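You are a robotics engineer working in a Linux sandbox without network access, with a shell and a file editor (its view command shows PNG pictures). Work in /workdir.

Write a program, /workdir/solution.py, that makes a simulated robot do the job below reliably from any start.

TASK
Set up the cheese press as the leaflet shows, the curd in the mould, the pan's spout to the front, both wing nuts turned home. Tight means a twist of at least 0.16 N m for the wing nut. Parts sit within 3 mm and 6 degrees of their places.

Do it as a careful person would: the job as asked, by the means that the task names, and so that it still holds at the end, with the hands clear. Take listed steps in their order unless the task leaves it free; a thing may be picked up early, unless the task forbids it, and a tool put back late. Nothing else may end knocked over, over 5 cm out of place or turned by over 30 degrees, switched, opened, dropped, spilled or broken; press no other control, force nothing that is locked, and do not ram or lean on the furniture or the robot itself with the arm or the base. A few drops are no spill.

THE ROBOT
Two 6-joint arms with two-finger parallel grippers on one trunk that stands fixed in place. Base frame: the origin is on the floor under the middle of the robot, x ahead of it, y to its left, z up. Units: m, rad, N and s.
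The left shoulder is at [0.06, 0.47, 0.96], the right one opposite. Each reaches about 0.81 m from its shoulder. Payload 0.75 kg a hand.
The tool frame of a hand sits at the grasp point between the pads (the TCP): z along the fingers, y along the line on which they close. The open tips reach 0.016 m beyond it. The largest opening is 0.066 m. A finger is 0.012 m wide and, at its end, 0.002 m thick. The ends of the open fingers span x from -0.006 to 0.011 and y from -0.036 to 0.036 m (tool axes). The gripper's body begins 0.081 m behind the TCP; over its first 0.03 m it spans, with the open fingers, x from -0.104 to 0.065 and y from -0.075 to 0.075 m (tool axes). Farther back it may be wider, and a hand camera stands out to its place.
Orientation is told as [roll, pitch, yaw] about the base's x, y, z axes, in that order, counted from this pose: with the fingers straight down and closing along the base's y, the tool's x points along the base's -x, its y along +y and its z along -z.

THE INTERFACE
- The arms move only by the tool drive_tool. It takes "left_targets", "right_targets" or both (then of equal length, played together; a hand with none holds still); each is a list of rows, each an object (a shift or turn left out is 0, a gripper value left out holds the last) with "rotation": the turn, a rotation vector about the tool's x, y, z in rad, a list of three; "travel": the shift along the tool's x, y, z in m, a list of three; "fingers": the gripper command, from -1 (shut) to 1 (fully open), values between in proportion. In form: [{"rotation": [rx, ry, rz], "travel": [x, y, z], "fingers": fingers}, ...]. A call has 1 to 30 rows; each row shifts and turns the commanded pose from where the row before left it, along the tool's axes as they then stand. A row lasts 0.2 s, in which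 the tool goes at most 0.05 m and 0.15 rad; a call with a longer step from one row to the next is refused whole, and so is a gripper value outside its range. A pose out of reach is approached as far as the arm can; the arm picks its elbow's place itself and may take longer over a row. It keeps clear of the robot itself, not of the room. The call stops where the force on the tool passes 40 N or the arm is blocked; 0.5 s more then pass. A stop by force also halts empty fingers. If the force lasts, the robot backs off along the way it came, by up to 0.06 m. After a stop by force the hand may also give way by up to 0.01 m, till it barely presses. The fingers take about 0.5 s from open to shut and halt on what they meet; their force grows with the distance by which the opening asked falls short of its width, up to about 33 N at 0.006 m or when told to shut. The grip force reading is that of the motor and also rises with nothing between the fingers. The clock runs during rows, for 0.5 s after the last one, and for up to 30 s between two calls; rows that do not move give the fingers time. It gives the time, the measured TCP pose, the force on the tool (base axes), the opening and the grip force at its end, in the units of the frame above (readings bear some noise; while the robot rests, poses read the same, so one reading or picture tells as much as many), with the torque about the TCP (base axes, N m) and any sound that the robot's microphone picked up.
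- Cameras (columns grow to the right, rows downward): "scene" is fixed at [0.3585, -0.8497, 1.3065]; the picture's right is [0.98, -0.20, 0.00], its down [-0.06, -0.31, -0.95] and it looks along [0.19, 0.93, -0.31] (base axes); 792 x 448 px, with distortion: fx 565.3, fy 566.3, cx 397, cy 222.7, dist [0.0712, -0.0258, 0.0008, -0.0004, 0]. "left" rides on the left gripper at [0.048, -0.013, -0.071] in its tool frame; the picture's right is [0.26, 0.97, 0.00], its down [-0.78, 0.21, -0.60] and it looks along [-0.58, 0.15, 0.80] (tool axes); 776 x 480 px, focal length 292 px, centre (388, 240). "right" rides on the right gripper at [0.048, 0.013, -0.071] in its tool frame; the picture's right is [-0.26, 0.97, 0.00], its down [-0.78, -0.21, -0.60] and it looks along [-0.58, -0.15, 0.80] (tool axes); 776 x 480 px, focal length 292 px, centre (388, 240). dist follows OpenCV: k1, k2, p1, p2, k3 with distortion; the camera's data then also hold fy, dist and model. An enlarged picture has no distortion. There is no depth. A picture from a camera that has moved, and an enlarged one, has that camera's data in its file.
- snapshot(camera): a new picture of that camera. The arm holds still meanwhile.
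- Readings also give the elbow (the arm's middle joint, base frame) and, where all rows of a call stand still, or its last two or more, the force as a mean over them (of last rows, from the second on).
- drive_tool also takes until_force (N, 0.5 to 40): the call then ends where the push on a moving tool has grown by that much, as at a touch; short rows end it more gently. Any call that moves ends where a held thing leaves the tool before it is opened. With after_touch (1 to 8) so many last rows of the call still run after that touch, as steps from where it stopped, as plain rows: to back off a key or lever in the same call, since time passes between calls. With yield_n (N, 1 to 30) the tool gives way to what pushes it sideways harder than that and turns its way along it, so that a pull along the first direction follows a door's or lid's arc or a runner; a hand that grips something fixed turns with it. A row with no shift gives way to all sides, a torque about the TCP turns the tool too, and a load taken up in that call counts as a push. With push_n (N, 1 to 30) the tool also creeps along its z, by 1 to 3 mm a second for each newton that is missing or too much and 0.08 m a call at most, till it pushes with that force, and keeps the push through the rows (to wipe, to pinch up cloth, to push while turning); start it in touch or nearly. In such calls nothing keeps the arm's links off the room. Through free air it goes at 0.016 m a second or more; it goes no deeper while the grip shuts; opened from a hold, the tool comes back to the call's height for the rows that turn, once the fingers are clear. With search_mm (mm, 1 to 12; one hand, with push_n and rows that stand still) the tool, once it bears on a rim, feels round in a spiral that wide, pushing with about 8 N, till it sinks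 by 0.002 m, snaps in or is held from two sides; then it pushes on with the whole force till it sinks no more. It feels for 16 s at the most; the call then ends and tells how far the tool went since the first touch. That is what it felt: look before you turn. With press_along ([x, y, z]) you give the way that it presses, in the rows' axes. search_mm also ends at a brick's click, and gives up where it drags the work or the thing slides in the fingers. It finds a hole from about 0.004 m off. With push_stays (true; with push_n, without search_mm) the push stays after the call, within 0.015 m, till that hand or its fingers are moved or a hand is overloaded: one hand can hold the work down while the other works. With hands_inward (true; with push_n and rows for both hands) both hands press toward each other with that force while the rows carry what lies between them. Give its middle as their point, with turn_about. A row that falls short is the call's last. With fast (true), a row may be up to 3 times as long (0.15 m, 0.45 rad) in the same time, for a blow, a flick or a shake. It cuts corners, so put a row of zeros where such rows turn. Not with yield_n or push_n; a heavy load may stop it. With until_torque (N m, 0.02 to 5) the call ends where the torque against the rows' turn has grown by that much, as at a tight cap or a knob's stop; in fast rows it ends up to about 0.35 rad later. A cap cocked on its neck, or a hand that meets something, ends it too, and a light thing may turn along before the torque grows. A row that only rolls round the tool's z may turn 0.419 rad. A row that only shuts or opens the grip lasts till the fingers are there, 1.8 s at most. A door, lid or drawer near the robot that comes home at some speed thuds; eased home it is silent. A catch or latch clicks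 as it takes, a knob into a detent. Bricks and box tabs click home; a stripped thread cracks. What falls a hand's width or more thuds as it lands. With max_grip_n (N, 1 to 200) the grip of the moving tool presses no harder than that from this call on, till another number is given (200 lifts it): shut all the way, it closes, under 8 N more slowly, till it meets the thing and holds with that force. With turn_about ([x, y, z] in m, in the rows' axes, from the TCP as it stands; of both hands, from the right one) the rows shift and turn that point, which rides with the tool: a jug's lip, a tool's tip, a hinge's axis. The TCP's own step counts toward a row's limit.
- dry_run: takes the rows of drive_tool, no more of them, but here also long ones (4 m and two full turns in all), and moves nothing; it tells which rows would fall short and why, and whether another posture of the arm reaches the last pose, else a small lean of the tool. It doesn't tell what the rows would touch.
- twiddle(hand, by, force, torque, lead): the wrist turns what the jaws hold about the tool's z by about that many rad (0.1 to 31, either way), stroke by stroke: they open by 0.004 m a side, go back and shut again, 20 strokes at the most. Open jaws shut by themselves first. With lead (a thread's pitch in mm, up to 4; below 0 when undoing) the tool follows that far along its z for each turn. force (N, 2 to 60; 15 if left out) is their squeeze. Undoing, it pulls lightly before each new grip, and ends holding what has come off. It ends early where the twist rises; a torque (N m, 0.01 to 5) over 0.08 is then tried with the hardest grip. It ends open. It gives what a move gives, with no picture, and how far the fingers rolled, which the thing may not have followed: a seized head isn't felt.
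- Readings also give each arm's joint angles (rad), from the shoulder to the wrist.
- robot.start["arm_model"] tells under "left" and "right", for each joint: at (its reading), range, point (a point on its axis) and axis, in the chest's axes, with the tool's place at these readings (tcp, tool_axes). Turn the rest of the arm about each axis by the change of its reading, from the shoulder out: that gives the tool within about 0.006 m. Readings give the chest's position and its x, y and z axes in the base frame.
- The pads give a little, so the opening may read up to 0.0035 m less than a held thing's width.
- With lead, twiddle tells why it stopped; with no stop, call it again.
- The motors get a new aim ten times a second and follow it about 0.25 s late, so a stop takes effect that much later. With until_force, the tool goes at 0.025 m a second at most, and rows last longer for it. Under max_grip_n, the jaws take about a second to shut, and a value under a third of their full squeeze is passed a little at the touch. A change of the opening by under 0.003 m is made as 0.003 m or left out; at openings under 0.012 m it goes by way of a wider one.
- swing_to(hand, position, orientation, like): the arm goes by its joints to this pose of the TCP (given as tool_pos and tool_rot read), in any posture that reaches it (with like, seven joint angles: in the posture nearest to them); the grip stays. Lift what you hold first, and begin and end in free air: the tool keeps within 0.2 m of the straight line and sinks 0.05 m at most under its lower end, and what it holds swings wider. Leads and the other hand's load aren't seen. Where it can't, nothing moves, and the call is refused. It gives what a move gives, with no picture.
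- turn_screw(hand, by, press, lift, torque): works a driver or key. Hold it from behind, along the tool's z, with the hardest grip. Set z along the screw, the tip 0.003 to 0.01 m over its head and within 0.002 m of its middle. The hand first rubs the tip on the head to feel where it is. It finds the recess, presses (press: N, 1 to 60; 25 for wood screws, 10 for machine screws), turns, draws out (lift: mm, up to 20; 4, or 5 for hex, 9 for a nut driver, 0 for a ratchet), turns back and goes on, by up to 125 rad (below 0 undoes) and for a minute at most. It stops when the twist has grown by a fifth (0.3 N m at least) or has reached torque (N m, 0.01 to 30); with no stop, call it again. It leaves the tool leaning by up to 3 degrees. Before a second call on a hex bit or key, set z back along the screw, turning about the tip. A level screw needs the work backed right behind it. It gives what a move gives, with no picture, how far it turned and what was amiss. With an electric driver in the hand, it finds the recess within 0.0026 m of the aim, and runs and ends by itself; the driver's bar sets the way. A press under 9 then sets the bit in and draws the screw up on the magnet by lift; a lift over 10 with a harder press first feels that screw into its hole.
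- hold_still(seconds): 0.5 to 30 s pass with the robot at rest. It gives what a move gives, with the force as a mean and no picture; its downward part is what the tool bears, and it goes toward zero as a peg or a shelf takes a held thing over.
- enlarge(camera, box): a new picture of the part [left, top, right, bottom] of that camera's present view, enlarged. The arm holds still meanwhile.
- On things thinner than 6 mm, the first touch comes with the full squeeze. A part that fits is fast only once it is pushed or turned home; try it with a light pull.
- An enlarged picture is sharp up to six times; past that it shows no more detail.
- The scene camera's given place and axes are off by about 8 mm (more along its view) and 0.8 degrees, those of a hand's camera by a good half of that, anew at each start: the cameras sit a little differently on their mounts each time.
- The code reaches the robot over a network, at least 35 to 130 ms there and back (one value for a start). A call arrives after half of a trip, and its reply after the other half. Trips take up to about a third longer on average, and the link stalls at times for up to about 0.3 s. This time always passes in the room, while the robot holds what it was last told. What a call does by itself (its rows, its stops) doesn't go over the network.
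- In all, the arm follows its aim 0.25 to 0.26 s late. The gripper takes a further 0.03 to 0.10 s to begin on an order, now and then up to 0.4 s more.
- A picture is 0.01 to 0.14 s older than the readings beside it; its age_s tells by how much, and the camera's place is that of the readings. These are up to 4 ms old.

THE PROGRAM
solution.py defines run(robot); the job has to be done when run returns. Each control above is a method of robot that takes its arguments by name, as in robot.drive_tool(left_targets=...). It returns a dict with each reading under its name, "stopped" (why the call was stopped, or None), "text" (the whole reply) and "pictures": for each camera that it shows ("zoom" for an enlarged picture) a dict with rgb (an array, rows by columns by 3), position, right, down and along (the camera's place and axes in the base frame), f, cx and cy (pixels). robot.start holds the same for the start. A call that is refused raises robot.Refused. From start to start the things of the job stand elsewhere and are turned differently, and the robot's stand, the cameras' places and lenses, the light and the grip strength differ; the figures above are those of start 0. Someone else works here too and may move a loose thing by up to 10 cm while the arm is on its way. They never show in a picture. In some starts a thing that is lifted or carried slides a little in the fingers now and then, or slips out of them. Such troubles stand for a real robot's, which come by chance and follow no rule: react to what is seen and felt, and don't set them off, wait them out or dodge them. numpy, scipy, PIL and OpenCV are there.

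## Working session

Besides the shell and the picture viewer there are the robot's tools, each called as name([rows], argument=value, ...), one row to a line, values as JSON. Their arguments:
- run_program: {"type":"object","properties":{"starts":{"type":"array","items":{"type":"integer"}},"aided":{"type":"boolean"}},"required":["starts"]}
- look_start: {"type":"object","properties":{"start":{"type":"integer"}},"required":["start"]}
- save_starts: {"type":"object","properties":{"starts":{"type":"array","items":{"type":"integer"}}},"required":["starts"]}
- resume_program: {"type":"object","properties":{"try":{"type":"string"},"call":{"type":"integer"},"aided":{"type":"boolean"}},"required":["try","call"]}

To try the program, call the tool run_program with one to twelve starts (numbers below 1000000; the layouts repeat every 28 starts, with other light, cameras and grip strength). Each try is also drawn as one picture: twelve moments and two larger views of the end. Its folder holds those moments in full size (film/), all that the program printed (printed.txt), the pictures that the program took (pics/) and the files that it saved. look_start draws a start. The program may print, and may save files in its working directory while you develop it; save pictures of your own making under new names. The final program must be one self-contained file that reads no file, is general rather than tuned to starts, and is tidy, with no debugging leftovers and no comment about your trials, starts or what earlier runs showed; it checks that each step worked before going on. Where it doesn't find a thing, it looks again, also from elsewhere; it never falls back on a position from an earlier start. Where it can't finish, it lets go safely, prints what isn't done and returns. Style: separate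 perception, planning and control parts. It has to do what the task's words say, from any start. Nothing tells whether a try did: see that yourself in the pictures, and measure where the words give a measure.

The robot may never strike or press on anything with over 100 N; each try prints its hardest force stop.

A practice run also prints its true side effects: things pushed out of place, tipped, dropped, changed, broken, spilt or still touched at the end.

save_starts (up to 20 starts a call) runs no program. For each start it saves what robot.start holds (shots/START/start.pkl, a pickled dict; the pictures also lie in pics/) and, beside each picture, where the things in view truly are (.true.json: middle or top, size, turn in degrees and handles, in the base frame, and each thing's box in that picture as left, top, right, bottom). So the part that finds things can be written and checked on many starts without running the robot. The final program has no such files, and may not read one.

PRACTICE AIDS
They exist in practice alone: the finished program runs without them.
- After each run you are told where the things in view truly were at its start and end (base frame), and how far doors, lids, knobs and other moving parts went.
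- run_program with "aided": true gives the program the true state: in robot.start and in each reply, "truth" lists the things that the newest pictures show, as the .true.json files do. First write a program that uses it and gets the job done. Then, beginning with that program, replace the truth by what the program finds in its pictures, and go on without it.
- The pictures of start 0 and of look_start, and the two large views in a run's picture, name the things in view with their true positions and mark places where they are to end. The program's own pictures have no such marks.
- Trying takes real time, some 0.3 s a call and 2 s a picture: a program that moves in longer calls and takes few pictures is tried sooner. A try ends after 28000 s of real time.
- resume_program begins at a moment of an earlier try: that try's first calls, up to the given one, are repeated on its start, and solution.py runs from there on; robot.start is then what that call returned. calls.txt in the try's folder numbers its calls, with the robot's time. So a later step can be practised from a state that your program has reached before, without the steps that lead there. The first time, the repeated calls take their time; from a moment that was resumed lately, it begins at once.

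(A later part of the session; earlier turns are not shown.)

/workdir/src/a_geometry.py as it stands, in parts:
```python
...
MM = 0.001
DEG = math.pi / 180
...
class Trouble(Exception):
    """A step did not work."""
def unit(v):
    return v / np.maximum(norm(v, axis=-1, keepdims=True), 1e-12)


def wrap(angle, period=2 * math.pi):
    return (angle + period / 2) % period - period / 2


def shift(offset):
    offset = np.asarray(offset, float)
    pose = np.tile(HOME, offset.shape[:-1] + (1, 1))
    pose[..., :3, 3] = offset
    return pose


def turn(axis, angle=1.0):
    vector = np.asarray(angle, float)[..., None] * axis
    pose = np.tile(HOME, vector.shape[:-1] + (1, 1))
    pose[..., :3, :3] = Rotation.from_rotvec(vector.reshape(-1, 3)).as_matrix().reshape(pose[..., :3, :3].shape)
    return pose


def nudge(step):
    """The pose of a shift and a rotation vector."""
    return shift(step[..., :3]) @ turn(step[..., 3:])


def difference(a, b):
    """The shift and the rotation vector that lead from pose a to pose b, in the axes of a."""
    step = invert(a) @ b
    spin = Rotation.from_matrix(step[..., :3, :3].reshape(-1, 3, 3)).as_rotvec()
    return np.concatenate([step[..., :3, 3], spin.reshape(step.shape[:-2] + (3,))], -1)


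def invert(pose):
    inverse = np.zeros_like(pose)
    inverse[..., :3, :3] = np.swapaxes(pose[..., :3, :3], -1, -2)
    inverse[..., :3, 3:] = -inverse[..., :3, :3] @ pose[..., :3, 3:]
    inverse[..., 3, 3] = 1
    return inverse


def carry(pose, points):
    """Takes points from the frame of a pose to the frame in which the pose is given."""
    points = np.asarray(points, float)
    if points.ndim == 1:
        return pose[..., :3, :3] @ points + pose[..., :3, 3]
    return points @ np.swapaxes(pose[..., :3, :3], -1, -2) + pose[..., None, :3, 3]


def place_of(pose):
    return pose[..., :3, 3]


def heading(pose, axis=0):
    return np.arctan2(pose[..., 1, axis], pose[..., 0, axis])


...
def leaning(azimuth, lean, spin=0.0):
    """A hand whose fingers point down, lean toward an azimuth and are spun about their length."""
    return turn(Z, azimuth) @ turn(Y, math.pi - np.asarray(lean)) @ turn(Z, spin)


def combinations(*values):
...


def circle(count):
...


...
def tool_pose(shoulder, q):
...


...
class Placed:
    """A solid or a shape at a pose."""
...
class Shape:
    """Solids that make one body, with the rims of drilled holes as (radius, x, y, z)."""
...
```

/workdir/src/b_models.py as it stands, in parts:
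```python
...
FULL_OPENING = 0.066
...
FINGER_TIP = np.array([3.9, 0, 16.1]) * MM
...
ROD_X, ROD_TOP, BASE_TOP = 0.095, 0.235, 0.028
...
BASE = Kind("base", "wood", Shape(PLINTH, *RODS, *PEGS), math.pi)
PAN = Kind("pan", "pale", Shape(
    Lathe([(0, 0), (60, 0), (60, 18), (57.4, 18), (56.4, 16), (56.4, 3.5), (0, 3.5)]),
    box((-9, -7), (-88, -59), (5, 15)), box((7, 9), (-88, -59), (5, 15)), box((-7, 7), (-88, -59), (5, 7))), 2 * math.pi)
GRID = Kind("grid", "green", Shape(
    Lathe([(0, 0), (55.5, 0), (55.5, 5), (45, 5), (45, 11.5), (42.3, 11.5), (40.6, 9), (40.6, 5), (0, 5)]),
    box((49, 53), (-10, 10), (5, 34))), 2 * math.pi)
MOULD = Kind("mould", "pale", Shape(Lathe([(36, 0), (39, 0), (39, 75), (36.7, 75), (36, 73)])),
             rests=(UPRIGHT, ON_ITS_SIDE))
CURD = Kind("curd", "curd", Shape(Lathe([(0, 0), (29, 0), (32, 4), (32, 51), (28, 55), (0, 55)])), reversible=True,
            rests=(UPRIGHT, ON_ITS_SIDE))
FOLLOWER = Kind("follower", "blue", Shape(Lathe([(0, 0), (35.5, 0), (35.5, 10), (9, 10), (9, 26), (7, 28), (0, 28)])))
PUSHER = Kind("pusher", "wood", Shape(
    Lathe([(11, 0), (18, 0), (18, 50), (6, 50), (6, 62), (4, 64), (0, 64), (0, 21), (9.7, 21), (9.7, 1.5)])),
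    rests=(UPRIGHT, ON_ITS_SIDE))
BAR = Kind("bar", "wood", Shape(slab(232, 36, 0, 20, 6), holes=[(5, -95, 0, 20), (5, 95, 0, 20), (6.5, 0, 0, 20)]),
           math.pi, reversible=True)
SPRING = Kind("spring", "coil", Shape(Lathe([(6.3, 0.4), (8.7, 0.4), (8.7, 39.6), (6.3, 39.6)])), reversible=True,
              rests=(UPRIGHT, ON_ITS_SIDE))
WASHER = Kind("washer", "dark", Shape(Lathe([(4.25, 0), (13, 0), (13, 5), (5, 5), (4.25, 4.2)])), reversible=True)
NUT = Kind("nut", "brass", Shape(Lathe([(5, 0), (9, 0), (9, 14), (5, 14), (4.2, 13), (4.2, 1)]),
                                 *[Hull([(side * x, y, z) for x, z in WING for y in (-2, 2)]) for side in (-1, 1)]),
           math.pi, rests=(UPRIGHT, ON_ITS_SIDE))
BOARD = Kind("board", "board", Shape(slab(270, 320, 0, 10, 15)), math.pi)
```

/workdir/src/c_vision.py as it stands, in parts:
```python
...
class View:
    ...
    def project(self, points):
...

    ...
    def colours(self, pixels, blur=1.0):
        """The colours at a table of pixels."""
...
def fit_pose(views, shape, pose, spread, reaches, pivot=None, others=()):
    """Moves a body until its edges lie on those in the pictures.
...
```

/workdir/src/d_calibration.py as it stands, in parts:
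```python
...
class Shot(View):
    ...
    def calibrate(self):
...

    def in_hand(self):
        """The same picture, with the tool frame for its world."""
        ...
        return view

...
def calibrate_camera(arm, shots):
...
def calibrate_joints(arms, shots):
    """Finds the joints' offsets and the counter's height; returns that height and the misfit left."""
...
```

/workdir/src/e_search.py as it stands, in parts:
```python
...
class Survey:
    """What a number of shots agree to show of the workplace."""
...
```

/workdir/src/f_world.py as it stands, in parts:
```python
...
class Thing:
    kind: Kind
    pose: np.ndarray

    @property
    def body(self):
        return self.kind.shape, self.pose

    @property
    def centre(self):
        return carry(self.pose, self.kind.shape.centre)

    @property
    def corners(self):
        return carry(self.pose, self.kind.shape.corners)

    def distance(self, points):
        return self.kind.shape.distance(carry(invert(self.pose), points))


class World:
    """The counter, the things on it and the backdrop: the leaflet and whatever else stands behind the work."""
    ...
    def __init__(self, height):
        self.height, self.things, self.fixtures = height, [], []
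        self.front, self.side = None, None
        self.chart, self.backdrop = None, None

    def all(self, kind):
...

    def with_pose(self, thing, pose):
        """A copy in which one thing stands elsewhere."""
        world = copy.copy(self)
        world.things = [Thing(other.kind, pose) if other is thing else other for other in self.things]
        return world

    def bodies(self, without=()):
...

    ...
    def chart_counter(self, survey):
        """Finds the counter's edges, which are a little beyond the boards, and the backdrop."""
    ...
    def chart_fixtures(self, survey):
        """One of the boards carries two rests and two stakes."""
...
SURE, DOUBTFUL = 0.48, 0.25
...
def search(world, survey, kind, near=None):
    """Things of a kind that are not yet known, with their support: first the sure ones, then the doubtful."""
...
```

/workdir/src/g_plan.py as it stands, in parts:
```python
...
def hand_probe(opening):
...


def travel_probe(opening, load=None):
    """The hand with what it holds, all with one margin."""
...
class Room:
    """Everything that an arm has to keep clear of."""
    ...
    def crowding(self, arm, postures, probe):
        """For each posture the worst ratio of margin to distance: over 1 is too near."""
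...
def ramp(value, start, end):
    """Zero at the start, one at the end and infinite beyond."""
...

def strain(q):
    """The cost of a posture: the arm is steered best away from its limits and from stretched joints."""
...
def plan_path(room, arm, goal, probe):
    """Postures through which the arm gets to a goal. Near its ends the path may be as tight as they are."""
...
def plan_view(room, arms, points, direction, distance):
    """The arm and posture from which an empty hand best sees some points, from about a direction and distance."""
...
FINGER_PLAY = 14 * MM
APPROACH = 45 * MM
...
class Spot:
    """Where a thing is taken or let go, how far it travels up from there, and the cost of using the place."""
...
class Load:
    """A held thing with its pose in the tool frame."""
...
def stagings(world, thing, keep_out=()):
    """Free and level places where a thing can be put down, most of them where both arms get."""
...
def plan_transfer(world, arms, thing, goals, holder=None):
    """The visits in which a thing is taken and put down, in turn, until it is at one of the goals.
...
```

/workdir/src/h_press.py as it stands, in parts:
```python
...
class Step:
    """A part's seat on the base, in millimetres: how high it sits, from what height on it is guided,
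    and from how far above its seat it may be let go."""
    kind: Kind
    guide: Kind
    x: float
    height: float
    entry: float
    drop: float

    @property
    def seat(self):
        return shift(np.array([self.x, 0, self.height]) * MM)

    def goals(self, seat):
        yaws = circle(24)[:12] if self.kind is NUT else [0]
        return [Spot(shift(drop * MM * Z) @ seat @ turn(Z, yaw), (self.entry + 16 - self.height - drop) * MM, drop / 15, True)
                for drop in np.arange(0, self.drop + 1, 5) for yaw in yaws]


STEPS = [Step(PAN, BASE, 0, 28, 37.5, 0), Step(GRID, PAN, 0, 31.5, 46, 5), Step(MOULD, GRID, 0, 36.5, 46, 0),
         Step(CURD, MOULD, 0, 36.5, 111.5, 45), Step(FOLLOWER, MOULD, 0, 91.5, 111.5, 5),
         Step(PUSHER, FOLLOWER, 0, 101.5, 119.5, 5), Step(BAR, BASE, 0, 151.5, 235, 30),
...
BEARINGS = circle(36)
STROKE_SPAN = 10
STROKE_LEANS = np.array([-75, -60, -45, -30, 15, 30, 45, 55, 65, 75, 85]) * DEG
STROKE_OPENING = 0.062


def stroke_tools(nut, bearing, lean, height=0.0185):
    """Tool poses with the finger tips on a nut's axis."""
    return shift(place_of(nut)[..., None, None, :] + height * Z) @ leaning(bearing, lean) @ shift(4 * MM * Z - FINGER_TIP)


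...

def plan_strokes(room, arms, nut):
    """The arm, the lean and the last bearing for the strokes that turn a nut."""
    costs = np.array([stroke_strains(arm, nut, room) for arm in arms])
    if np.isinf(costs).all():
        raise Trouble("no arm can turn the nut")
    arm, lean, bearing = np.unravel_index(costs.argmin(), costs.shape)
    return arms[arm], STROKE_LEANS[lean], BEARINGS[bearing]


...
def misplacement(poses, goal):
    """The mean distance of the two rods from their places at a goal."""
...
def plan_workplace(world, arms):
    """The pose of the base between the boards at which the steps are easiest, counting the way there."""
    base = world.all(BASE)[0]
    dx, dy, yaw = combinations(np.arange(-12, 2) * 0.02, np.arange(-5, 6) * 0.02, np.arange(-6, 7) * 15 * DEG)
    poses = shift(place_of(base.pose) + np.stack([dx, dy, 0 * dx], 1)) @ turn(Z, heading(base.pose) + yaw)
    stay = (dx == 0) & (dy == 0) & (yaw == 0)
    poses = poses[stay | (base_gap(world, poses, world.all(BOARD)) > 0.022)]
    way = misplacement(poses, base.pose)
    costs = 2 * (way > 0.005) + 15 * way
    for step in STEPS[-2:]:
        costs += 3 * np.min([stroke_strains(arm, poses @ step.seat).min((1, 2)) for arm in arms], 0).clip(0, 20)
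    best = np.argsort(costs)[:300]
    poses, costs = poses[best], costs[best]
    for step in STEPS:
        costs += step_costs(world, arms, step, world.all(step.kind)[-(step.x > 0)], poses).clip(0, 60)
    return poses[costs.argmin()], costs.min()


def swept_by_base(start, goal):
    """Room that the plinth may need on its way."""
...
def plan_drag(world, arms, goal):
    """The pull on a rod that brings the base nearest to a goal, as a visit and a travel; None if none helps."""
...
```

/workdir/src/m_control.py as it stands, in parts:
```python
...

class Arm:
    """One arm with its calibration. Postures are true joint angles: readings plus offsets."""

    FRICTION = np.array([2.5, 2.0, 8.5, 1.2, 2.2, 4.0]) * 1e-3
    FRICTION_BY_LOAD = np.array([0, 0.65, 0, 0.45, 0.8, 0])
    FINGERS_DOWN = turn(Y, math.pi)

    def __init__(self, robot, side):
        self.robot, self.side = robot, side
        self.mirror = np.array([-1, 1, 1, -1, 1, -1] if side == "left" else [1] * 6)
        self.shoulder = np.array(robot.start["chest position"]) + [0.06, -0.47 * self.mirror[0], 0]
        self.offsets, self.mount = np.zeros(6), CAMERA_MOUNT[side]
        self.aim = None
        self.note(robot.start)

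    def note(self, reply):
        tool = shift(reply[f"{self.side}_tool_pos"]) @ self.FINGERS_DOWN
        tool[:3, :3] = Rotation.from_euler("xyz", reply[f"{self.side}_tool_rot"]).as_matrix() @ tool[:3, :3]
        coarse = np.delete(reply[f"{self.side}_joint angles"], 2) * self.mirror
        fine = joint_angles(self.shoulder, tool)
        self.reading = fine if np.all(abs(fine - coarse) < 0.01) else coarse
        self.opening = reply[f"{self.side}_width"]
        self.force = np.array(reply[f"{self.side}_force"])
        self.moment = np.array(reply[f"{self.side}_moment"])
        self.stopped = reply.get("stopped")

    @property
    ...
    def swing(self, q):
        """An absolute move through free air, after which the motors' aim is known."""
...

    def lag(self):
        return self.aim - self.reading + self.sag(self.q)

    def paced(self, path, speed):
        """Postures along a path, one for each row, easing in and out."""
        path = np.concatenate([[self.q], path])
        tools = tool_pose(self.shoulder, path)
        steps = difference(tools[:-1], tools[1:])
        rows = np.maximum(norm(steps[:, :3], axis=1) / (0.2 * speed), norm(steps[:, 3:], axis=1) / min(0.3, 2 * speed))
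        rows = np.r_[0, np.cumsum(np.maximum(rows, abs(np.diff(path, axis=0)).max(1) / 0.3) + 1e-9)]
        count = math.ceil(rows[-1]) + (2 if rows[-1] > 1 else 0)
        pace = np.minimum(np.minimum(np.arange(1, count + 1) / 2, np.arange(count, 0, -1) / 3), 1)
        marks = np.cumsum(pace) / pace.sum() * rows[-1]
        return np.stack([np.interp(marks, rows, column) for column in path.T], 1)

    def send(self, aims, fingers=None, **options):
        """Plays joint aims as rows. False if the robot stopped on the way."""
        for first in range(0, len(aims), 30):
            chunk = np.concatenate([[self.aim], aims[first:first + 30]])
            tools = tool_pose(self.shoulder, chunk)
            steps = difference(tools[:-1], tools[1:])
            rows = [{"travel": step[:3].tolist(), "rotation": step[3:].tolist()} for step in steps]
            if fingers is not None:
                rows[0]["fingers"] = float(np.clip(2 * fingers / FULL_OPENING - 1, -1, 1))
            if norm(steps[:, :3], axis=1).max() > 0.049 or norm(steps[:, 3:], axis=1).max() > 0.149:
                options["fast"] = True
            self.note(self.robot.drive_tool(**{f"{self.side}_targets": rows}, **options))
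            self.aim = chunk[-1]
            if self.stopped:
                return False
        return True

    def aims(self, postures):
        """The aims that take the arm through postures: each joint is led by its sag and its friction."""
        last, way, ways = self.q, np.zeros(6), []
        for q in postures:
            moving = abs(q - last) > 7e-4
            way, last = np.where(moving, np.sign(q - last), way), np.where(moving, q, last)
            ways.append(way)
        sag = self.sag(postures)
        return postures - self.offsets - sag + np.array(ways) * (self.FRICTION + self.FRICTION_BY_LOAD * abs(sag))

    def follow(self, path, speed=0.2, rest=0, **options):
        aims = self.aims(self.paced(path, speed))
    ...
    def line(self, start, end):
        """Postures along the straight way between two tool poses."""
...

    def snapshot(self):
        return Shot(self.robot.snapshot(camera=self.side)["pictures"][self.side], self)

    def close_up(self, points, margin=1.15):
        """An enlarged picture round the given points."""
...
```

```bash
cd /workdir; python3 - <<'E'
s=open('src/m_control.py').read()
s=s.replace('''        self.aim = None
        self.note(robot.start)''','''        self.aim, self.trim, self.load = None, np.zeros(6), None
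        self.note(robot.start)''')
s=s.replace('''        self.stopped = reply.get("stopped")
''','')
a=s.index("    def lag(self)"); b=s.index("    def snapshot(self)")
s=s[:a]+'''    def paced(self, path, speed):
        """Postures along a path, one for each row, easing in and out."""
        tools = tool_pose(self.shoulder, path)
        steps = difference(tools[:-1], tools[1:])
        rows = np.maximum(norm(steps[:, :3], axis=1) / (0.2 * speed), norm(steps[:, 3:], axis=1) / min(0.28, 1.4 * speed))
        rows = np.r_[0, np.cumsum(np.maximum(rows, abs(np.diff(path, axis=0)).max(1) / 0.3) + 1e-9)]
        count = math.ceil(rows[-1]) + (2 if rows[-1] > 1 else 0)
        pace = np.minimum(np.minimum(np.arange(1, count + 1) / 2, np.arange(count, 0, -1) / 3), 1)
        marks = np.cumsum(pace) / pace.sum() * rows[-1]
        return np.stack([np.interp(marks, rows, column) for column in path.T], 1)

    def aims(self, postures):
        """The aims that take the arm through postures: each joint is led by its sag and its friction."""
        last, way, ways = self.q, np.zeros(6), []
        for q in postures:
            moving = abs(q - last) > 7e-4
            way, last = np.where(moving, np.sign(q - last), way), np.where(moving, q, last)
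            ways.append(way)
        sag = self.sag(postures)
        return postures - self.offsets - sag + self.trim + np.array(ways) * (self.FRICTION + self.FRICTION_BY_LOAD * abs(sag))

    def send(self, aims, fingers=None, **options):
        """Plays joint aims as rows; raises Stopped where the robot ends them early."""
        for first in range(0, len(aims), 30):
            chunk = np.concatenate([[self.aim], aims[first:first + 30]])
            tools = tool_pose(self.shoulder, chunk)
            steps = difference(tools[:-1], tools[1:])
            rows = [{"travel": step[:3].tolist(), "rotation": step[3:].tolist()} for step in steps]
            if fingers is not None:
                rows[0]["fingers"] = float(np.clip(2 * fingers / FULL_OPENING - 1, -1, 1))
            if norm(steps[:, :3], axis=1).max() > 0.049 or norm(steps[:, 3:], axis=1).max() > 0.149:
                options["fast"] = True
            reply = self.robot.drive_tool(**{f"{self.side}_targets": rows}, **options)
            self.note(reply)
            self.aim = chunk[-1]
            if reply["stopped"] or "out of reach" in reply["text"]:
                self.swing(self.q)
                raise Stopped(f"the {self.side} arm was stopped: {reply['stopped'] or 'out of reach'}")

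    def follow(self, legs, speed, rest=0, **options):
        """Goes along chains of postures, slowing down between them, and rests for some rows."""
        if np.isnan(np.concatenate(legs)).any():
            raise Trouble(f"the {self.side} arm does not reach there")
        starts = [self.q] + [leg[-1] for leg in legs]
        aims = self.aims(np.concatenate([self.paced(np.r_[[start], leg], speed) for start, leg in zip(starts, legs)]))
        self.send(np.concatenate([aims, aims[-1:].repeat(rest, 0)]), **options)

    def go(self, postures, speed=0.26):
        """Goes from posture to posture by even turns of the joints."""
        self.trim = np.zeros(6)
        self.follow([np.linspace(a, b, 12)[1:] for a, b in itertools.pairwise([self.q, *postures])], speed, rest=1)

    def glide(self, tool, speed=0.08):
        """Moves the tool along a straight line."""
        step = difference(self.tool, tool)
        shares = np.linspace(0, 1, 2 + int(norm(step[:3]) / 0.01 + norm(step[3:]) / 0.05))[1:]
        path = self.posture(self.tool @ nudge(shares[:, None] * step))
        if not abs(np.diff(np.r_[[self.q], path], axis=0)).max() < 0.6:
            raise Trouble(f"the {self.side} arm does not reach there")
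        self.follow([path], speed, rest=1)

    def settle(self, tool, tolerance=0.7 * MM):
        """Glides to a pose in free air and makes up for what the arm falls short."""
        for _ in range(3):
            self.glide(tool)
            self.trim += 0.6 * (self.posture(tool) - self.q).clip(-0.01, 0.01)
            if norm(place_of(self.tool) - place_of(tool)) < tolerance:
                break

    def open(self, opening):
        self.load = None
        self.send(self.aim[None], opening)

    def shut(self, force=200):
        self.send(self.aim[None], 0, max_grip_n=force)

'''+s[b:]
s=s.replace('''class Arm:''','''class Stopped(Trouble):
    """The robot ended a move early."""


class Arm:''')
open('src/m_control.py','w').write(s)

s=open('src/h_press.py').read()
s=s.replace('''    """A part's seat on the base, in millimetres: how high it sits, from what height on it is guided,
    and from how far above its seat it may be let go."""''','''    """A part's seat on the base, in millimetres: how high it sits, at what height it meets its guide,
    how far above its seat it may be let go, and how far it may be set off the guide's middle."""''')
s=s.replace("    drop: float\n","    drop: float\n    play: float = 0.0\n")
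s=s.replace("Step(GRID, PAN, 0, 31.5, 46, 5), Step(MOULD, GRID, 0, 36.5, 46, 0),","Step(GRID, PAN, 0, 31.5, 46, 5, 0.5), Step(MOULD, GRID, 0, 36.5, 46, 0, 1),")
s=s.replace("Step(CURD, MOULD, 0, 36.5, 111.5, 45)","Step(CURD, MOULD, 0, 36.5, 111.5, 45, 1)")
s=s.replace('''    def goals(self, seat):''','''    def place(self, world):
        """The seat as it now stands."""
        seat = world.base.pose @ self.seat
        for step, guide in world.seated.items():
            if step.kind is self.guide:
                offset = place_of(guide.pose) - place_of(world.base.pose @ step.seat)
                offset[:2] *= max(0, 1 - self.play * MM / max(norm(offset[:2]), 1e-9))
                seat = shift(offset) @ seat
        return seat

    def landmarks(self, world):
        """Points of the press that show where the part has to go."""
        if self.entry * MM == ROD_TOP:
            rods = [self.x * MM] if self.x else [-ROD_X, ROD_X]
            return carry(world.base.pose, [(x, 0, ROD_TOP - down) for x in rods for down in (0, 0.022)])
        return carry(self.place(world), self.kind.shape.corners * [1.15, 1.15, 0] + (self.entry - self.height) * MM * Z)

    def goals(self, seat):''')
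s=s.replace("if self.entry * MM == ROD_TOP:","if self.height > 150:")
a=s.index("def stroke_tools("); b=s.index("def plan_strokes(")
s=s[:a]+'''def stroke_tools(point, bearing, lean):
    """Tool poses with the finger tips at a point of a nut's axis."""
    return shift(point) @ leaning(bearing, lean) @ shift(4 * MM * Z - FINGER_TIP)


def stroke_strains(arm, seats, room=None):
    """The strain of strokes at each lean and each bearing at which they may end."""
    def postures_at(height):
        points = place_of(seats)[..., None, None, :] + height * Z
        return arm.posture(stroke_tools(points, BEARINGS, STROKE_LEANS[:, None] + 0 * BEARINGS))

    postures = postures_at(WING_HEIGHT)
    costs = strain(postures)
    if room and np.isfinite(costs).any():
        lowest = postures_at(HUB_HEIGHT - NUT_TRAVEL)[np.isfinite(costs)]
        costs[np.isfinite(costs)] += ramp(room.crowding(arm, lowest, hand_probe(STROKE_OPENING)), 0.4, 0.9)
    window = (np.arange(len(BEARINGS))[:, None] + np.arange(STROKE_SPAN + 1)) % len(BEARINGS)
    jumps = abs(np.roll(postures, -1, -2) - postures).max(-1)[..., window[:, :-1]].max(-1)
    return np.where(jumps < 0.8, (costs[..., window].max(-1) + costs[..., window].mean(-1)) / 2, np.inf)


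'''+s[b:]
s=s.replace("STROKE_OPENING = 0.062\n","STROKE_OPENING = 0.062\nHUB_HEIGHT, WING_HEIGHT, NUT_TRAVEL = 10.5 * MM, 18.5 * MM, 9.5 * MM\n")
s=s.replace("def plan_strokes(room, arms, nut):","def plan_strokes(room, arms, seat):").replace("stroke_strains(arm, nut, room) for arm","stroke_strains(arm, seat, room) for arm")
s=s.replace("world.all(BASE)[0]","world.base")
open('src/h_press.py','w').write(s)

s=open('src/f_world.py').read()
s=s.replace("        self.front, self.side = None, None\n","        self.seated = {}\n        self.front, self.side = None, None\n")
s=s.replace('''    def with_pose''','''    @property
    def base(self):
        return self.all(BASE)[0]

    @property
    def press(self):
        return [self.base, *self.seated.values()]

    def move_press(self, pose):
        """Takes the parts that are seated along with the base."""
        move = pose @ invert(self.base.pose)
        for part in self.press:
            part.pose = move @ part.pose

    def with_pose''')
s+='''

# ---- Keeping track of things ---------------------------------------------------------------

SEEN = 0.3


def doubt(across, upward, tilt, spin):
    """How far a pose may be off, from millimetres and degrees."""
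    return np.array([across * MM, across * MM, upward * MM, tilt * DEG, tilt * DEG, spin * DEG])


def narrowing(reach):
    """Search widths that halve down to a millimetre."""
    return [*reach * MM / 2.0 ** np.arange(math.ceil(math.log2(reach))), MM]


def measure_thing(world, shots, thing, spread, reach):
    """Corrects the pose of a thing from pictures; false if they do not show it there."""
    others = world.bodies([thing, *world.all(BOARD), *[shot.arm.load.thing for shot in shots if shot.arm.load]])
    pose, support = fit_pose(shots, *thing.body, spread, narrowing(reach), others=others)
    if support > SEEN:
        thing.pose = pose
    return support > SEEN


def measure_press(world, shots, spread, reach, pivot=None):
    """Corrects the pose of the base with all that is seated on it; false if the pictures do not show it there."""
    whole = Shape(*[Placed(part.kind.shape, invert(world.base.pose) @ part.pose) for part in world.press])
    others = world.bodies([*world.press, *world.all(BOARD), *[shot.arm.load.thing for shot in shots if shot.arm.load]])
    pose, support = fit_pose(shots, whole, world.base.pose, spread, narrowing(reach), pivot, others)
    if support > SEEN:
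        world.move_press(shift(place_of(pose)) @ turn(Z, heading(pose)))
    return support > SEEN


def measure_load(shot, load):
    """Corrects the pose of a thing in the fingers, which then hides what lies behind it; false if it is not seen."""
    shape = load.thing.kind.shape
    for spread, reach in (([2, 1, 2, 2, 4, 2], 3), ([6, 1, 6, 6, 15, 6], 12)):
        pose, support = fit_pose([shot.in_hand()], shape, load.pose, spread * np.repeat([MM, DEG], 3), narrowing(reach),
                                 pivot=shift(FINGER_TIP - 4 * MM * Z))
        if support > SEEN * (1.5 if reach == 3 else 1):
            load.pose, load.thing.pose = pose, shot.tool @ pose
            break
    shot.blockers.append((shape, shot.tool @ load.pose))
    return support > SEEN


def lettering(shot, base, side):
    """How much busier the middle of a long side of the plinth is than its ends."""
    x, z = np.meshgrid(np.arange(-100, 100, 0.4), np.arange(9, 18, 0.4))
    points = carry(base.pose, np.stack([x, np.full_like(x, side * 80), z], -1) * MM)
    strip = shot.colours(shot.project(points)[0]).mean((0, 2))
    busy = abs(np.log(strip / np.convolve(strip, np.ones(15) / 15, "same")))
    return np.median(busy[abs(x[0]) < 48]) / np.median(busy[(abs(x[0]) > 60) & (abs(x[0]) < 95)])
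'''
open('src/f_world.py','w').write(s)
E
cat > src/n_skills.py <<'E'


# ---- Skills -----------------------------------------------------------------------------

class Lost(Trouble):
    """A thing is not where it was thought to be."""

    def __init__(self, thing):
        super().__init__(f"the {thing.kind.name} was lost from sight")
        self.thing = thing


class Worker:
    """Both arms and what they know."""

    PARK = np.array([-0.2, -0.8, 1.85, 0, 1.8, 0])
    LOOKOUTS = np.array([[0.29, 0.34, 0.75, 0.74, 1.63, 1.43], [0.7, -0.11, 1.35, 0.41, 1.23, 2.07],
                         [-0.31, 0.15, 1.0, 0.23, 1.41, 2.77], [-0.34, -0.53, 1.69, 0.67, 1.55, 1.22],
                         [0.75, -0.15, 1.2, 0, 1.95, 0], [1.14, -0.03, 1.29, -0.7, 1.4, -2.69],
                         [0.77, 0.13, 1.08, -0.45, 1.31, -2.56], [0.22, 0.3, 0.82, -0.93, 1.91, -2.85]])

    def __init__(self, robot):
        self.arms = [Arm(robot, "right"), Arm(robot, "left")]
        self.world = None

    # Getting about

    def room(self, *without):
        return Room(self.world, self.arms, [*without, *[arm.load.thing for arm in self.arms if arm.load]])

    def go(self, arm, goal):
        if abs(arm.q - goal).max() > 0.03:
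            arm.go(plan_path(self.room(), arm, goal, travel_probe(arm.opening, arm.load)))

    def travel(self, arm, goal, opening=None):
        """Clears the other arm away and goes to a posture, with the fingers as narrow as may be."""
        for other in self.arms:
            if other is not arm:
                self.go(other, self.PARK * other.mirror)
        if opening and opening < arm.opening - 3 * MM:
            arm.open(opening)
        self.go(arm, goal)
        if opening and opening > arm.opening + 3 * MM:
            arm.open(opening)

    def look_at(self, points, direction, distance):
        arm, posture = plan_view(self.room(), self.arms, points, unit(direction), distance)
        self.travel(arm, posture, FULL_OPENING)
        return arm.close_up(points)

    # Finding things

    def look_round(self):
        """Pictures of the whole workplace from high above it."""
        shots = []
        for arm in self.arms:
            for posture in self.LOOKOUTS * arm.mirror:
                if self.world:
                    self.travel(arm, posture, FULL_OPENING)
                else:
                    arm.go([posture])
                shots.append(arm.snapshot())
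            arm.go([self.PARK * arm.mirror])
        return shots

    def look_over(self, point):
        """Pictures of the surroundings of a point from three sides."""
        ring = [*point[:2], self.world.height + 0.04] + 0.1 * turn(Z, circle(8))[:, :3, 0]
        return [self.look_at(ring, np.array(direction), 0.24) for direction in ([-0.6, 0, 1], [0, -0.5, 1], [0, 0.5, 1])]

    def find(self, kind, survey, near=None):
        """Adds one more thing of a kind to the world; a doubtful find gets a close look."""
        for thing, support in search(self.world, survey, kind, near):
            if support < SURE and self.world.backdrop is not None:
                shots = [self.look_at(thing.corners, np.array([-0.4, side, 1]), 0.14) for side in (-0.4, 0.4)]
                thing.pose, support = fit_pose(shots, *thing.body, doubt(5, 2, 5, 10), narrowing(8), others=self.world.bodies())
            if support > SEEN + 0.05:
                self.world.things.append(thing)
                return thing
        return None

    def get_to_know(self):
        """Calibrates the arms and finds all things."""
        for arm in self.arms:
            arm.swing(np.r_[arm.q[0], arm.q[1] - 0.3, arm.q[2:4], 1.9, arm.q[5]])
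        shots = self.look_round()
        for arm in self.arms:
            calibrate_camera(arm, [shot for shot in shots if shot.arm is arm])
        for shot in shots:
            shot.calibrate()
        height, _ = calibrate_joints(self.arms, shots)
        self.world, survey = World(height), Survey(shots, height)
        for kind in (BOARD, BOARD, BASE):
            if not self.find(kind, survey):
                raise Trouble(f"no {kind.name} to be seen")
        self.world.chart_fixtures(survey)
        self.world.chart_counter(survey)
        for kind in (GRID, FOLLOWER, PAN, CURD, BAR, MOULD, NUT, NUT, PUSHER, WASHER, WASHER, SPRING, SPRING):
            if not self.find(kind, survey) and not self.find(kind, Survey(self.look_round(), height)):
                raise Trouble(f"no {kind.name} to be seen")
        self.world.chart_counter(survey)

    def find_again(self, thing):
        """Looks for a thing near its last place, then everywhere."""
        world, near = self.world, thing.centre
        for look in (lambda: self.look_over(near), self.look_round):
            shots = look()
            index = world.things.index(thing)
            del world.things[index]
            found = self.find(thing.kind, Survey(shots, world.height), near if len(shots) < 4 else None)
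            world.things.insert(index, thing)
            if found:
                world.things.remove(found)
                if thing.kind is BASE:
                    world.move_press(shift(place_of(found.pose)) @ turn(Z, heading(thing.pose) + wrap(
                        heading(found.pose) - heading(thing.pose), math.pi)))
                else:
                    thing.pose = found.pose
                return
        raise Trouble(f"the {thing.kind.name} is nowhere to be seen")

    def find_front(self):
        """Turns the base's frame so that its lettered side is toward -y."""
        base, scores = self.world.base, {}
        for side in sorted((-1, 1), key=lambda side: side * base.pose[0, 1]):
            face = carry(base.pose, [(x, side * 0.081, 0.014) for x in np.linspace(-0.1, 0.1, 9)])
            shot = self.look_at(np.r_[face, face + 0.03 * Z], side * base.pose[:3, 1] + 0.8 * Z, 0.2)
            if not measure_press(self.world, [shot], doubt(4, 1, 0, 2), 8):
                raise Lost(base)
            scores[side] = lettering(shot, base, side)
            if not 1.6 < scores[side] < 2.5:
                break
        side = max(scores, key=scores.get)
        if (side > 0) == (scores[side] > 1.6):
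            base.pose = base.pose @ turn(Z, math.pi)

    # Taking and putting down

    def take(self, thing, visit):
        """Grips and lifts a thing; false if it lies so differently that the plan has to be made anew."""
        arm, grip, planned = visit.arm, visit.grip, thing.corners
        self.travel(arm, arm.posture(thing.pose @ grip.tool @ shift(-APPROACH * Z)), grip.opening)
        shots = [arm.close_up(thing.corners, 1.6)]
        if not measure_thing(self.world, shots, thing, doubt(4, 1.5, 4, 8), 10):
            raise Lost(thing)
        if norm(thing.corners - planned, axis=1).max() > 0.012:
            return False
        arm.glide(thing.pose @ grip.tool @ shift(-0.018 * Z))
        shots.append(arm.close_up(thing.corners))
        if not measure_thing(self.world, shots[1:], thing, doubt(1, 0.7, 2, 3), 3):
            raise Lost(thing)
        arm.settle(thing.pose @ grip.tool, 1.2 * MM)
        arm.shut(5 if thing.kind is CURD else 200)
        if not -0.005 < arm.opening - grip.width < 0.006 or arm.opening < 0.7 * MM:
            arm.open(grip.opening)
            arm.glide(arm.tool @ shift(-APPROACH * Z))
            raise Lost(thing)
        held = invert(arm.tool) @ thing.pose
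        arm.load = Load(thing, shift(-carry(held, place_of(grip.tool))[1] * Y) @ held, grip.width)
        arm.glide(shift(visit.spot.rise * Z) @ arm.tool)
        self.check_load(arm)
        return True

    def check_load(self, arm, also=()):
        """Measures how the held thing sits in the fingers, in a picture that also shows some other points."""
        load = arm.load
        shot = arm.close_up(np.array([*carry(arm.tool @ load.pose, load.thing.kind.shape.corners), *also]))
        if not measure_load(shot, load):
            raise Lost(load.thing)
        return shot

    def let_go(self, arm, opening):
        thing = arm.load.thing
        thing.pose = arm.tool @ arm.load.pose
        arm.open(opening)
        arm.glide(arm.tool @ shift(-APPROACH * Z))

    def put_down(self, visit):
        arm, thing = visit.arm, visit.arm.load.thing
        pose = visit.spot.pose @ visit.grip.tool @ arm.load.pose
        self.travel(arm, arm.posture(shift(visit.spot.rise * Z) @ pose @ invert(arm.load.pose)))
        self.check_load(arm)
        arm.settle(shift(6 * MM * Z) @ pose @ invert(arm.load.pose), 1.5 * MM)
        arm.glide(shift(-0.5 * MM * Z) @ pose @ invert(arm.load.pose), 0.03)
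        self.let_go(arm, visit.grip.opening)
        thing.pose = pose
        if not measure_thing(self.world, [arm.close_up(thing.corners, 1.6)], thing, doubt(3, 1, 4, 6), 8):
            raise Lost(thing)

    def bring(self, thing, goals):
        """Takes a thing, by way of other places if need be; returns the visit that puts it at a goal."""
        for _ in range(8):
            first = plan_transfer(self.world, self.arms, thing, goals)[0]
            if self.take(thing, first):
                visit = plan_transfer(self.world, self.arms, thing, goals, first.arm)[0]
                if visit.spot.final:
                    return visit
                self.put_down(visit)
        raise Trouble(f"the {thing.kind.name} could not be taken")

    # Moving the base

    def drag(self, visit, travel, end):
        arm, world = visit.arm, self.world
        rod = invert(world.base.pose) @ visit.spot.pose @ visit.grip.tool
        self.travel(arm, arm.posture(world.base.pose @ rod @ shift(-APPROACH * Z)), visit.grip.opening + FINGER_PLAY)
        if not measure_press(world, [arm.snapshot()], doubt(4, 1, 0, 2), 8):
            raise Lost(world.base)
        arm.settle(world.base.pose @ rod, 1.5 * MM)
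        arm.shut()
        arm.glide(shift(travel) @ world.base.pose @ rod, 0.04)
        arm.open(visit.grip.opening + FINGER_PLAY)
        world.move_press(end)
        arm.glide(arm.tool @ shift(-APPROACH * Z))
        if not measure_press(world, [arm.snapshot()], doubt(5, 1, 0, 8), 20):
            raise Lost(world.base)

    def place_base(self, goal):
        """Clears the way and slides the base to where the arms can work on it."""
        world = self.world
        if misplacement(world.base.pose, goal) < 0.012:
            return
        way = swept_by_base(world.base.pose, goal)
        for thing in world.things:
            if thing.kind not in (BASE, BOARD) and min(Placed(*body).distance(thing.corners).min() for body in way) < 0:
                self.put_down(self.bring(thing, [Spot(spot.pose, cost=spot.cost, final=True)
                                                 for spot in stagings(world, thing, way)]))
        for _ in range(12):
            pull = misplacement(world.base.pose, goal) > 0.01 and plan_drag(world, self.arms, goal)
            if not pull:
                break
            self.drag(*pull)

    # Seating a part

    def sight_seat(self, step, shots):
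        """Measures the press from all pictures, then the guide's place across the last view."""
        world, marks = self.world, step.landmarks(self.world)
        if not measure_press(world, shots, doubt(3, 1.5, 0, 1), 8 if len(shots) < 3 else 3):
            raise Lost(world.base)
        if step.guide is not BASE:
            guide = next(part for part in world.press if part.kind is step.guide)
            measure_thing(world, shots[-1:], guide, doubt(0.7, 0.5, 0, 0), 2)
        elif step.x:
            along = marks[0] - shots[-1].eye
            measure_press(world, shots[-1:], np.array([0, 1, 1, 0, 0, 0]) * MM, 2,
                          shift(marks[0]) @ turn(Z, math.atan2(along[1], along[0])))

    def insert(self, step, visit):
        """Lines the held part up with its guide, lowers it and lets it go."""
        arm, world = visit.arm, self.world
        load, shape = arm.load, step.kind.shape
        spot = invert(step.place(world)) @ visit.spot.pose @ visit.grip.tool @ load.pose
        release = place_of(invert(step.place(world)) @ visit.spot.pose)[2]
        entry = (step.entry - step.height) * MM

        def wanted(height):
            return step.place(world) @ shift((height - release) * Z) @ spot

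        def tool_at(height):
            return wanted(height) @ invert(load.pose)

        def off_by(height):
            return carry(arm.tool @ load.pose, shape.corners) - carry(wanted(height), shape.corners)

        shots, standoff = [], tool_at(entry + 0.016)
        for posture in plan_side_view(self.room(), arm, standoff), arm.posture(standoff):
            self.travel(arm, posture)
            shots.append(self.check_load(arm, step.landmarks(world)))
            self.sight_seat(step, shots)
        for attempt in range(7):
            aside = shift(1.5 * MM * turn(Z, attempt * 2.4)[:3, 0] * (attempt > 1))
            for _ in range(3):
                arm.settle(aside @ tool_at(entry + 4 * MM))
                self.sight_seat(step, [*shots, self.check_load(arm, step.landmarks(world))])
                if norm((off_by(entry) + place_of(-aside))[:, :2], axis=1).mean() < 0.8 * MM:
                    break
            depth = max(entry - 8 * MM, release)
            arm.glide(aside @ tool_at(depth), 0.02)
            self.check_load(arm)
            if off_by(depth)[:, 2].max() < 3 * MM:
                break
            arm.glide(shift(0.012 * Z) @ arm.tool)
        else:
            raise Trouble(f"the {step.kind.name} does not go in")
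        arm.glide(tool_at(release - (0.5 * MM if release < MM else 0)), 0.04)
        self.let_go(arm, visit.grip.opening)
        load.thing.pose = wanted(0)
        self.check_seat(step, load.thing, arm.close_up(load.thing.corners, 1.5))

    def check_seat(self, step, thing, shot):
        seat = thing.pose
        if not measure_thing(self.world, [shot], thing, doubt(1.5, 2, 2, 3), 5):
            raise Lost(thing)
        off = difference(seat, thing.pose)
        if abs(off[:3]).max() > 3 * MM or norm(off[3:5]) > 5 * DEG:
            raise Trouble(f"the {step.kind.name} does not sit right")
        self.world.seated[step] = thing

    def fit(self, step):
        world = self.world
        thing = next(thing for thing in world.all(step.kind) if thing not in world.press)
        self.insert(step, self.bring(thing, step.goals(step.place(world))))
E
cat >> src/g_plan.py <<'E'


def plan_side_view(room, arm, tool):
    """A posture beside a tool pose, from which the camera sees things from another angle."""
    across, up = combinations([-0.04, -0.025, 0.025, 0.04], [0, 0.015])
    postures = arm.posture(shift(np.outer(up, Z)) @ tool @ shift(np.outer(across, Y)))
    postures[np.isnan(postures).any(1)] = arm.posture(tool)
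    costs = strain(postures) + room.crowding(arm, postures, travel_probe(arm.opening, arm.load)) - 20 * abs(across)
    free = np.isfinite(costs) & (room.crowding(arm, postures, travel_probe(arm.opening, arm.load)) < 1.2)
    return postures[np.where(free, costs, np.inf).argmin()] if free.any() else arm.posture(tool)
E
sort -n /tmp/d1.txt /tmp/d2.txt
```

```text
0 0.036 76s boa .80,.65 bas .70 gri .59 fol .68 pan .56 cur .56 bar .80 mou .57 nut .65,.56 pus .67 was .70,.69 spr .64,.46
1 0.029 63s boa .87,.69 bas .67 gri .59 fol .63 pan .57 cur .58 bar .88 mou .57 nut .61,.52 pus .68 was .72,.66 spr .66,.67
2 0.019 57s boa .83,.73 bas .59 gri .50 fol .56 pan .49 cur .53 bar .80 mou .47 nut .63,.60 pus .66 was .68,.61 spr .64,.64
3 0.043 52s boa .76,.74 bas .70 gri .65 fol .71 pan .60 cur .59 bar .80 mou .60 nut .59,.64 pus .65 was .65,.63 spr .67,.66
4 0.045 47s boa .72,.74 bas .65 gri .59 fol .68 pan .51 cur .58 bar .86 mou .56 nut .63,.62 pus .64 was .69,.69 spr .66,.68
5 0.033 57s boa .77,.73 bas .66 gri .57 fol .63 pan .56 cur .61 bar .72 mou .58 nut .55,.43 pus .60 was .66,.66 spr .62,.57
```

```bash
cd /workdir && ls && wc -l src/*.py && tail -n 30 /tmp/d1.txt /tmp/d2.txt && ps aux | grep python | head
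```

```text
__pycache__
ba.py
calall.py
dev.py
exp
m1.py
m2.py
m3.py
m4.py
m5.py
m6.py
mk.py
mk.sh
mkcal.py
old
pics
runs
sheet.py
shots
solution.py
src
start0
sv.py
t1.py
t10.py
t11.py
t12.py
t13.py
t14.py
t15.py
t16.py
t17.py
t18.py
t19.py
t2.py
t20.py
t21.py
t22.py
t23.py
t24.py
t25.py
t26.py
t27.py
t3.py
t4.py
t5.py
t6.py
t7.py
t8.py
t9.py
truth_all.txt
util.py
   328 src/a_geometry.py
    96 src/b_models.py
   158 src/c_vision.py
   146 src/d_calibration.py
    84 src/e_search.py
   208 src/f_world.py
   376 src/g_plan.py
   194 src/h_press.py
   109 src/kin0.py
   152 src/m_control.py
   303 src/n_skills.py
    12 src/z_job.py
  2166 total
==> /tmp/d1.txt <==
0 0.036 76s boa .80,.65 bas .70 gri .59 fol .68 pan .56 cur .56 bar .80 mou .57 nut .65,.56 pus .67 was .70,.69 spr .64,.46
2 0.019 57s boa .83,.73 bas .59 gri .50 fol .56 pan .49 cur .53 bar .80 mou .47 nut .63,.60 pus .66 was .68,.61 spr .64,.64
4 0.045 47s boa .72,.74 bas .65 gri .59 fol .68 pan .51 cur .58 bar .86 mou .56 nut .63,.62 pus .64 was .69,.69 spr .66,.68
6 0.023 61s boa .86,.61 bas .63 gri .52 fol .57 pan .51 cur .53 bar .72 mou .44 nut .57,.47 pus .69 was .68,.68 spr .54,.55
8 0.022 77s boa .80,.64 bas .67 gri .61 fol .67 pan .55 cur .58 bar .85 mou .57 nut .61,.63 pus .65 was .67,.68 spr .68,.45
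10 0.031 65s boa .65,.68 bas .70 gri .66 fol .71 pan .60 cur .64 bar .85 mou .59 nut .60,.60 pus .58 was .67,.67 spr .66,.68

==> /tmp/d2.txt <==
1 0.029 63s boa .87,.69 bas .67 gri .59 fol .63 pan .57 cur .58 bar .88 mou .57 nut .61,.52 pus .68 was .72,.66 spr .66,.67
3 0.043 52s boa .76,.74 bas .70 gri .65 fol .71 pan .60 cur .59 bar .80 mou .60 nut .59,.64 pus .65 was .65,.63 spr .67,.66
5 0.033 57s boa .77,.73 bas .66 gri .57 fol .63 pan .56 cur .61 bar .72 mou .58 nut .55,.43 pus .60 was .66,.66 spr .62,.57
7 0.045 57s boa .74,.66 bas .64 gri .65 fol .68 pan .58 cur .63 bar .83 mou .63 nut .62,.48 pus .66 was .67,.66 spr .64,.64
9 0.019 59s boa .64,.63 bas .66 gri .59 fol .58 pan .56 cur .52 bar .82 mou .58 nut .62,.51 pus .53 was .66,.68 spr .66,.59
11 0.045 74s boa .70,.69? bas .67 gri .63 fol .72 pan .57 cur .63 bar .83 mou .56 nut .66,.61 pus .65 was .70,.69 spr .61,.65
13 0.029 48s boa .82?,.64 bas .70 gri .60 fol .70 pan .58 cur .61 bar .80 mou .58 nut .56,.60 pus .57 was .65,.68 spr .63,.64
agent     5007  0.0  0.0   4320  2648 ?        S    09:21   0:00 grep python
```

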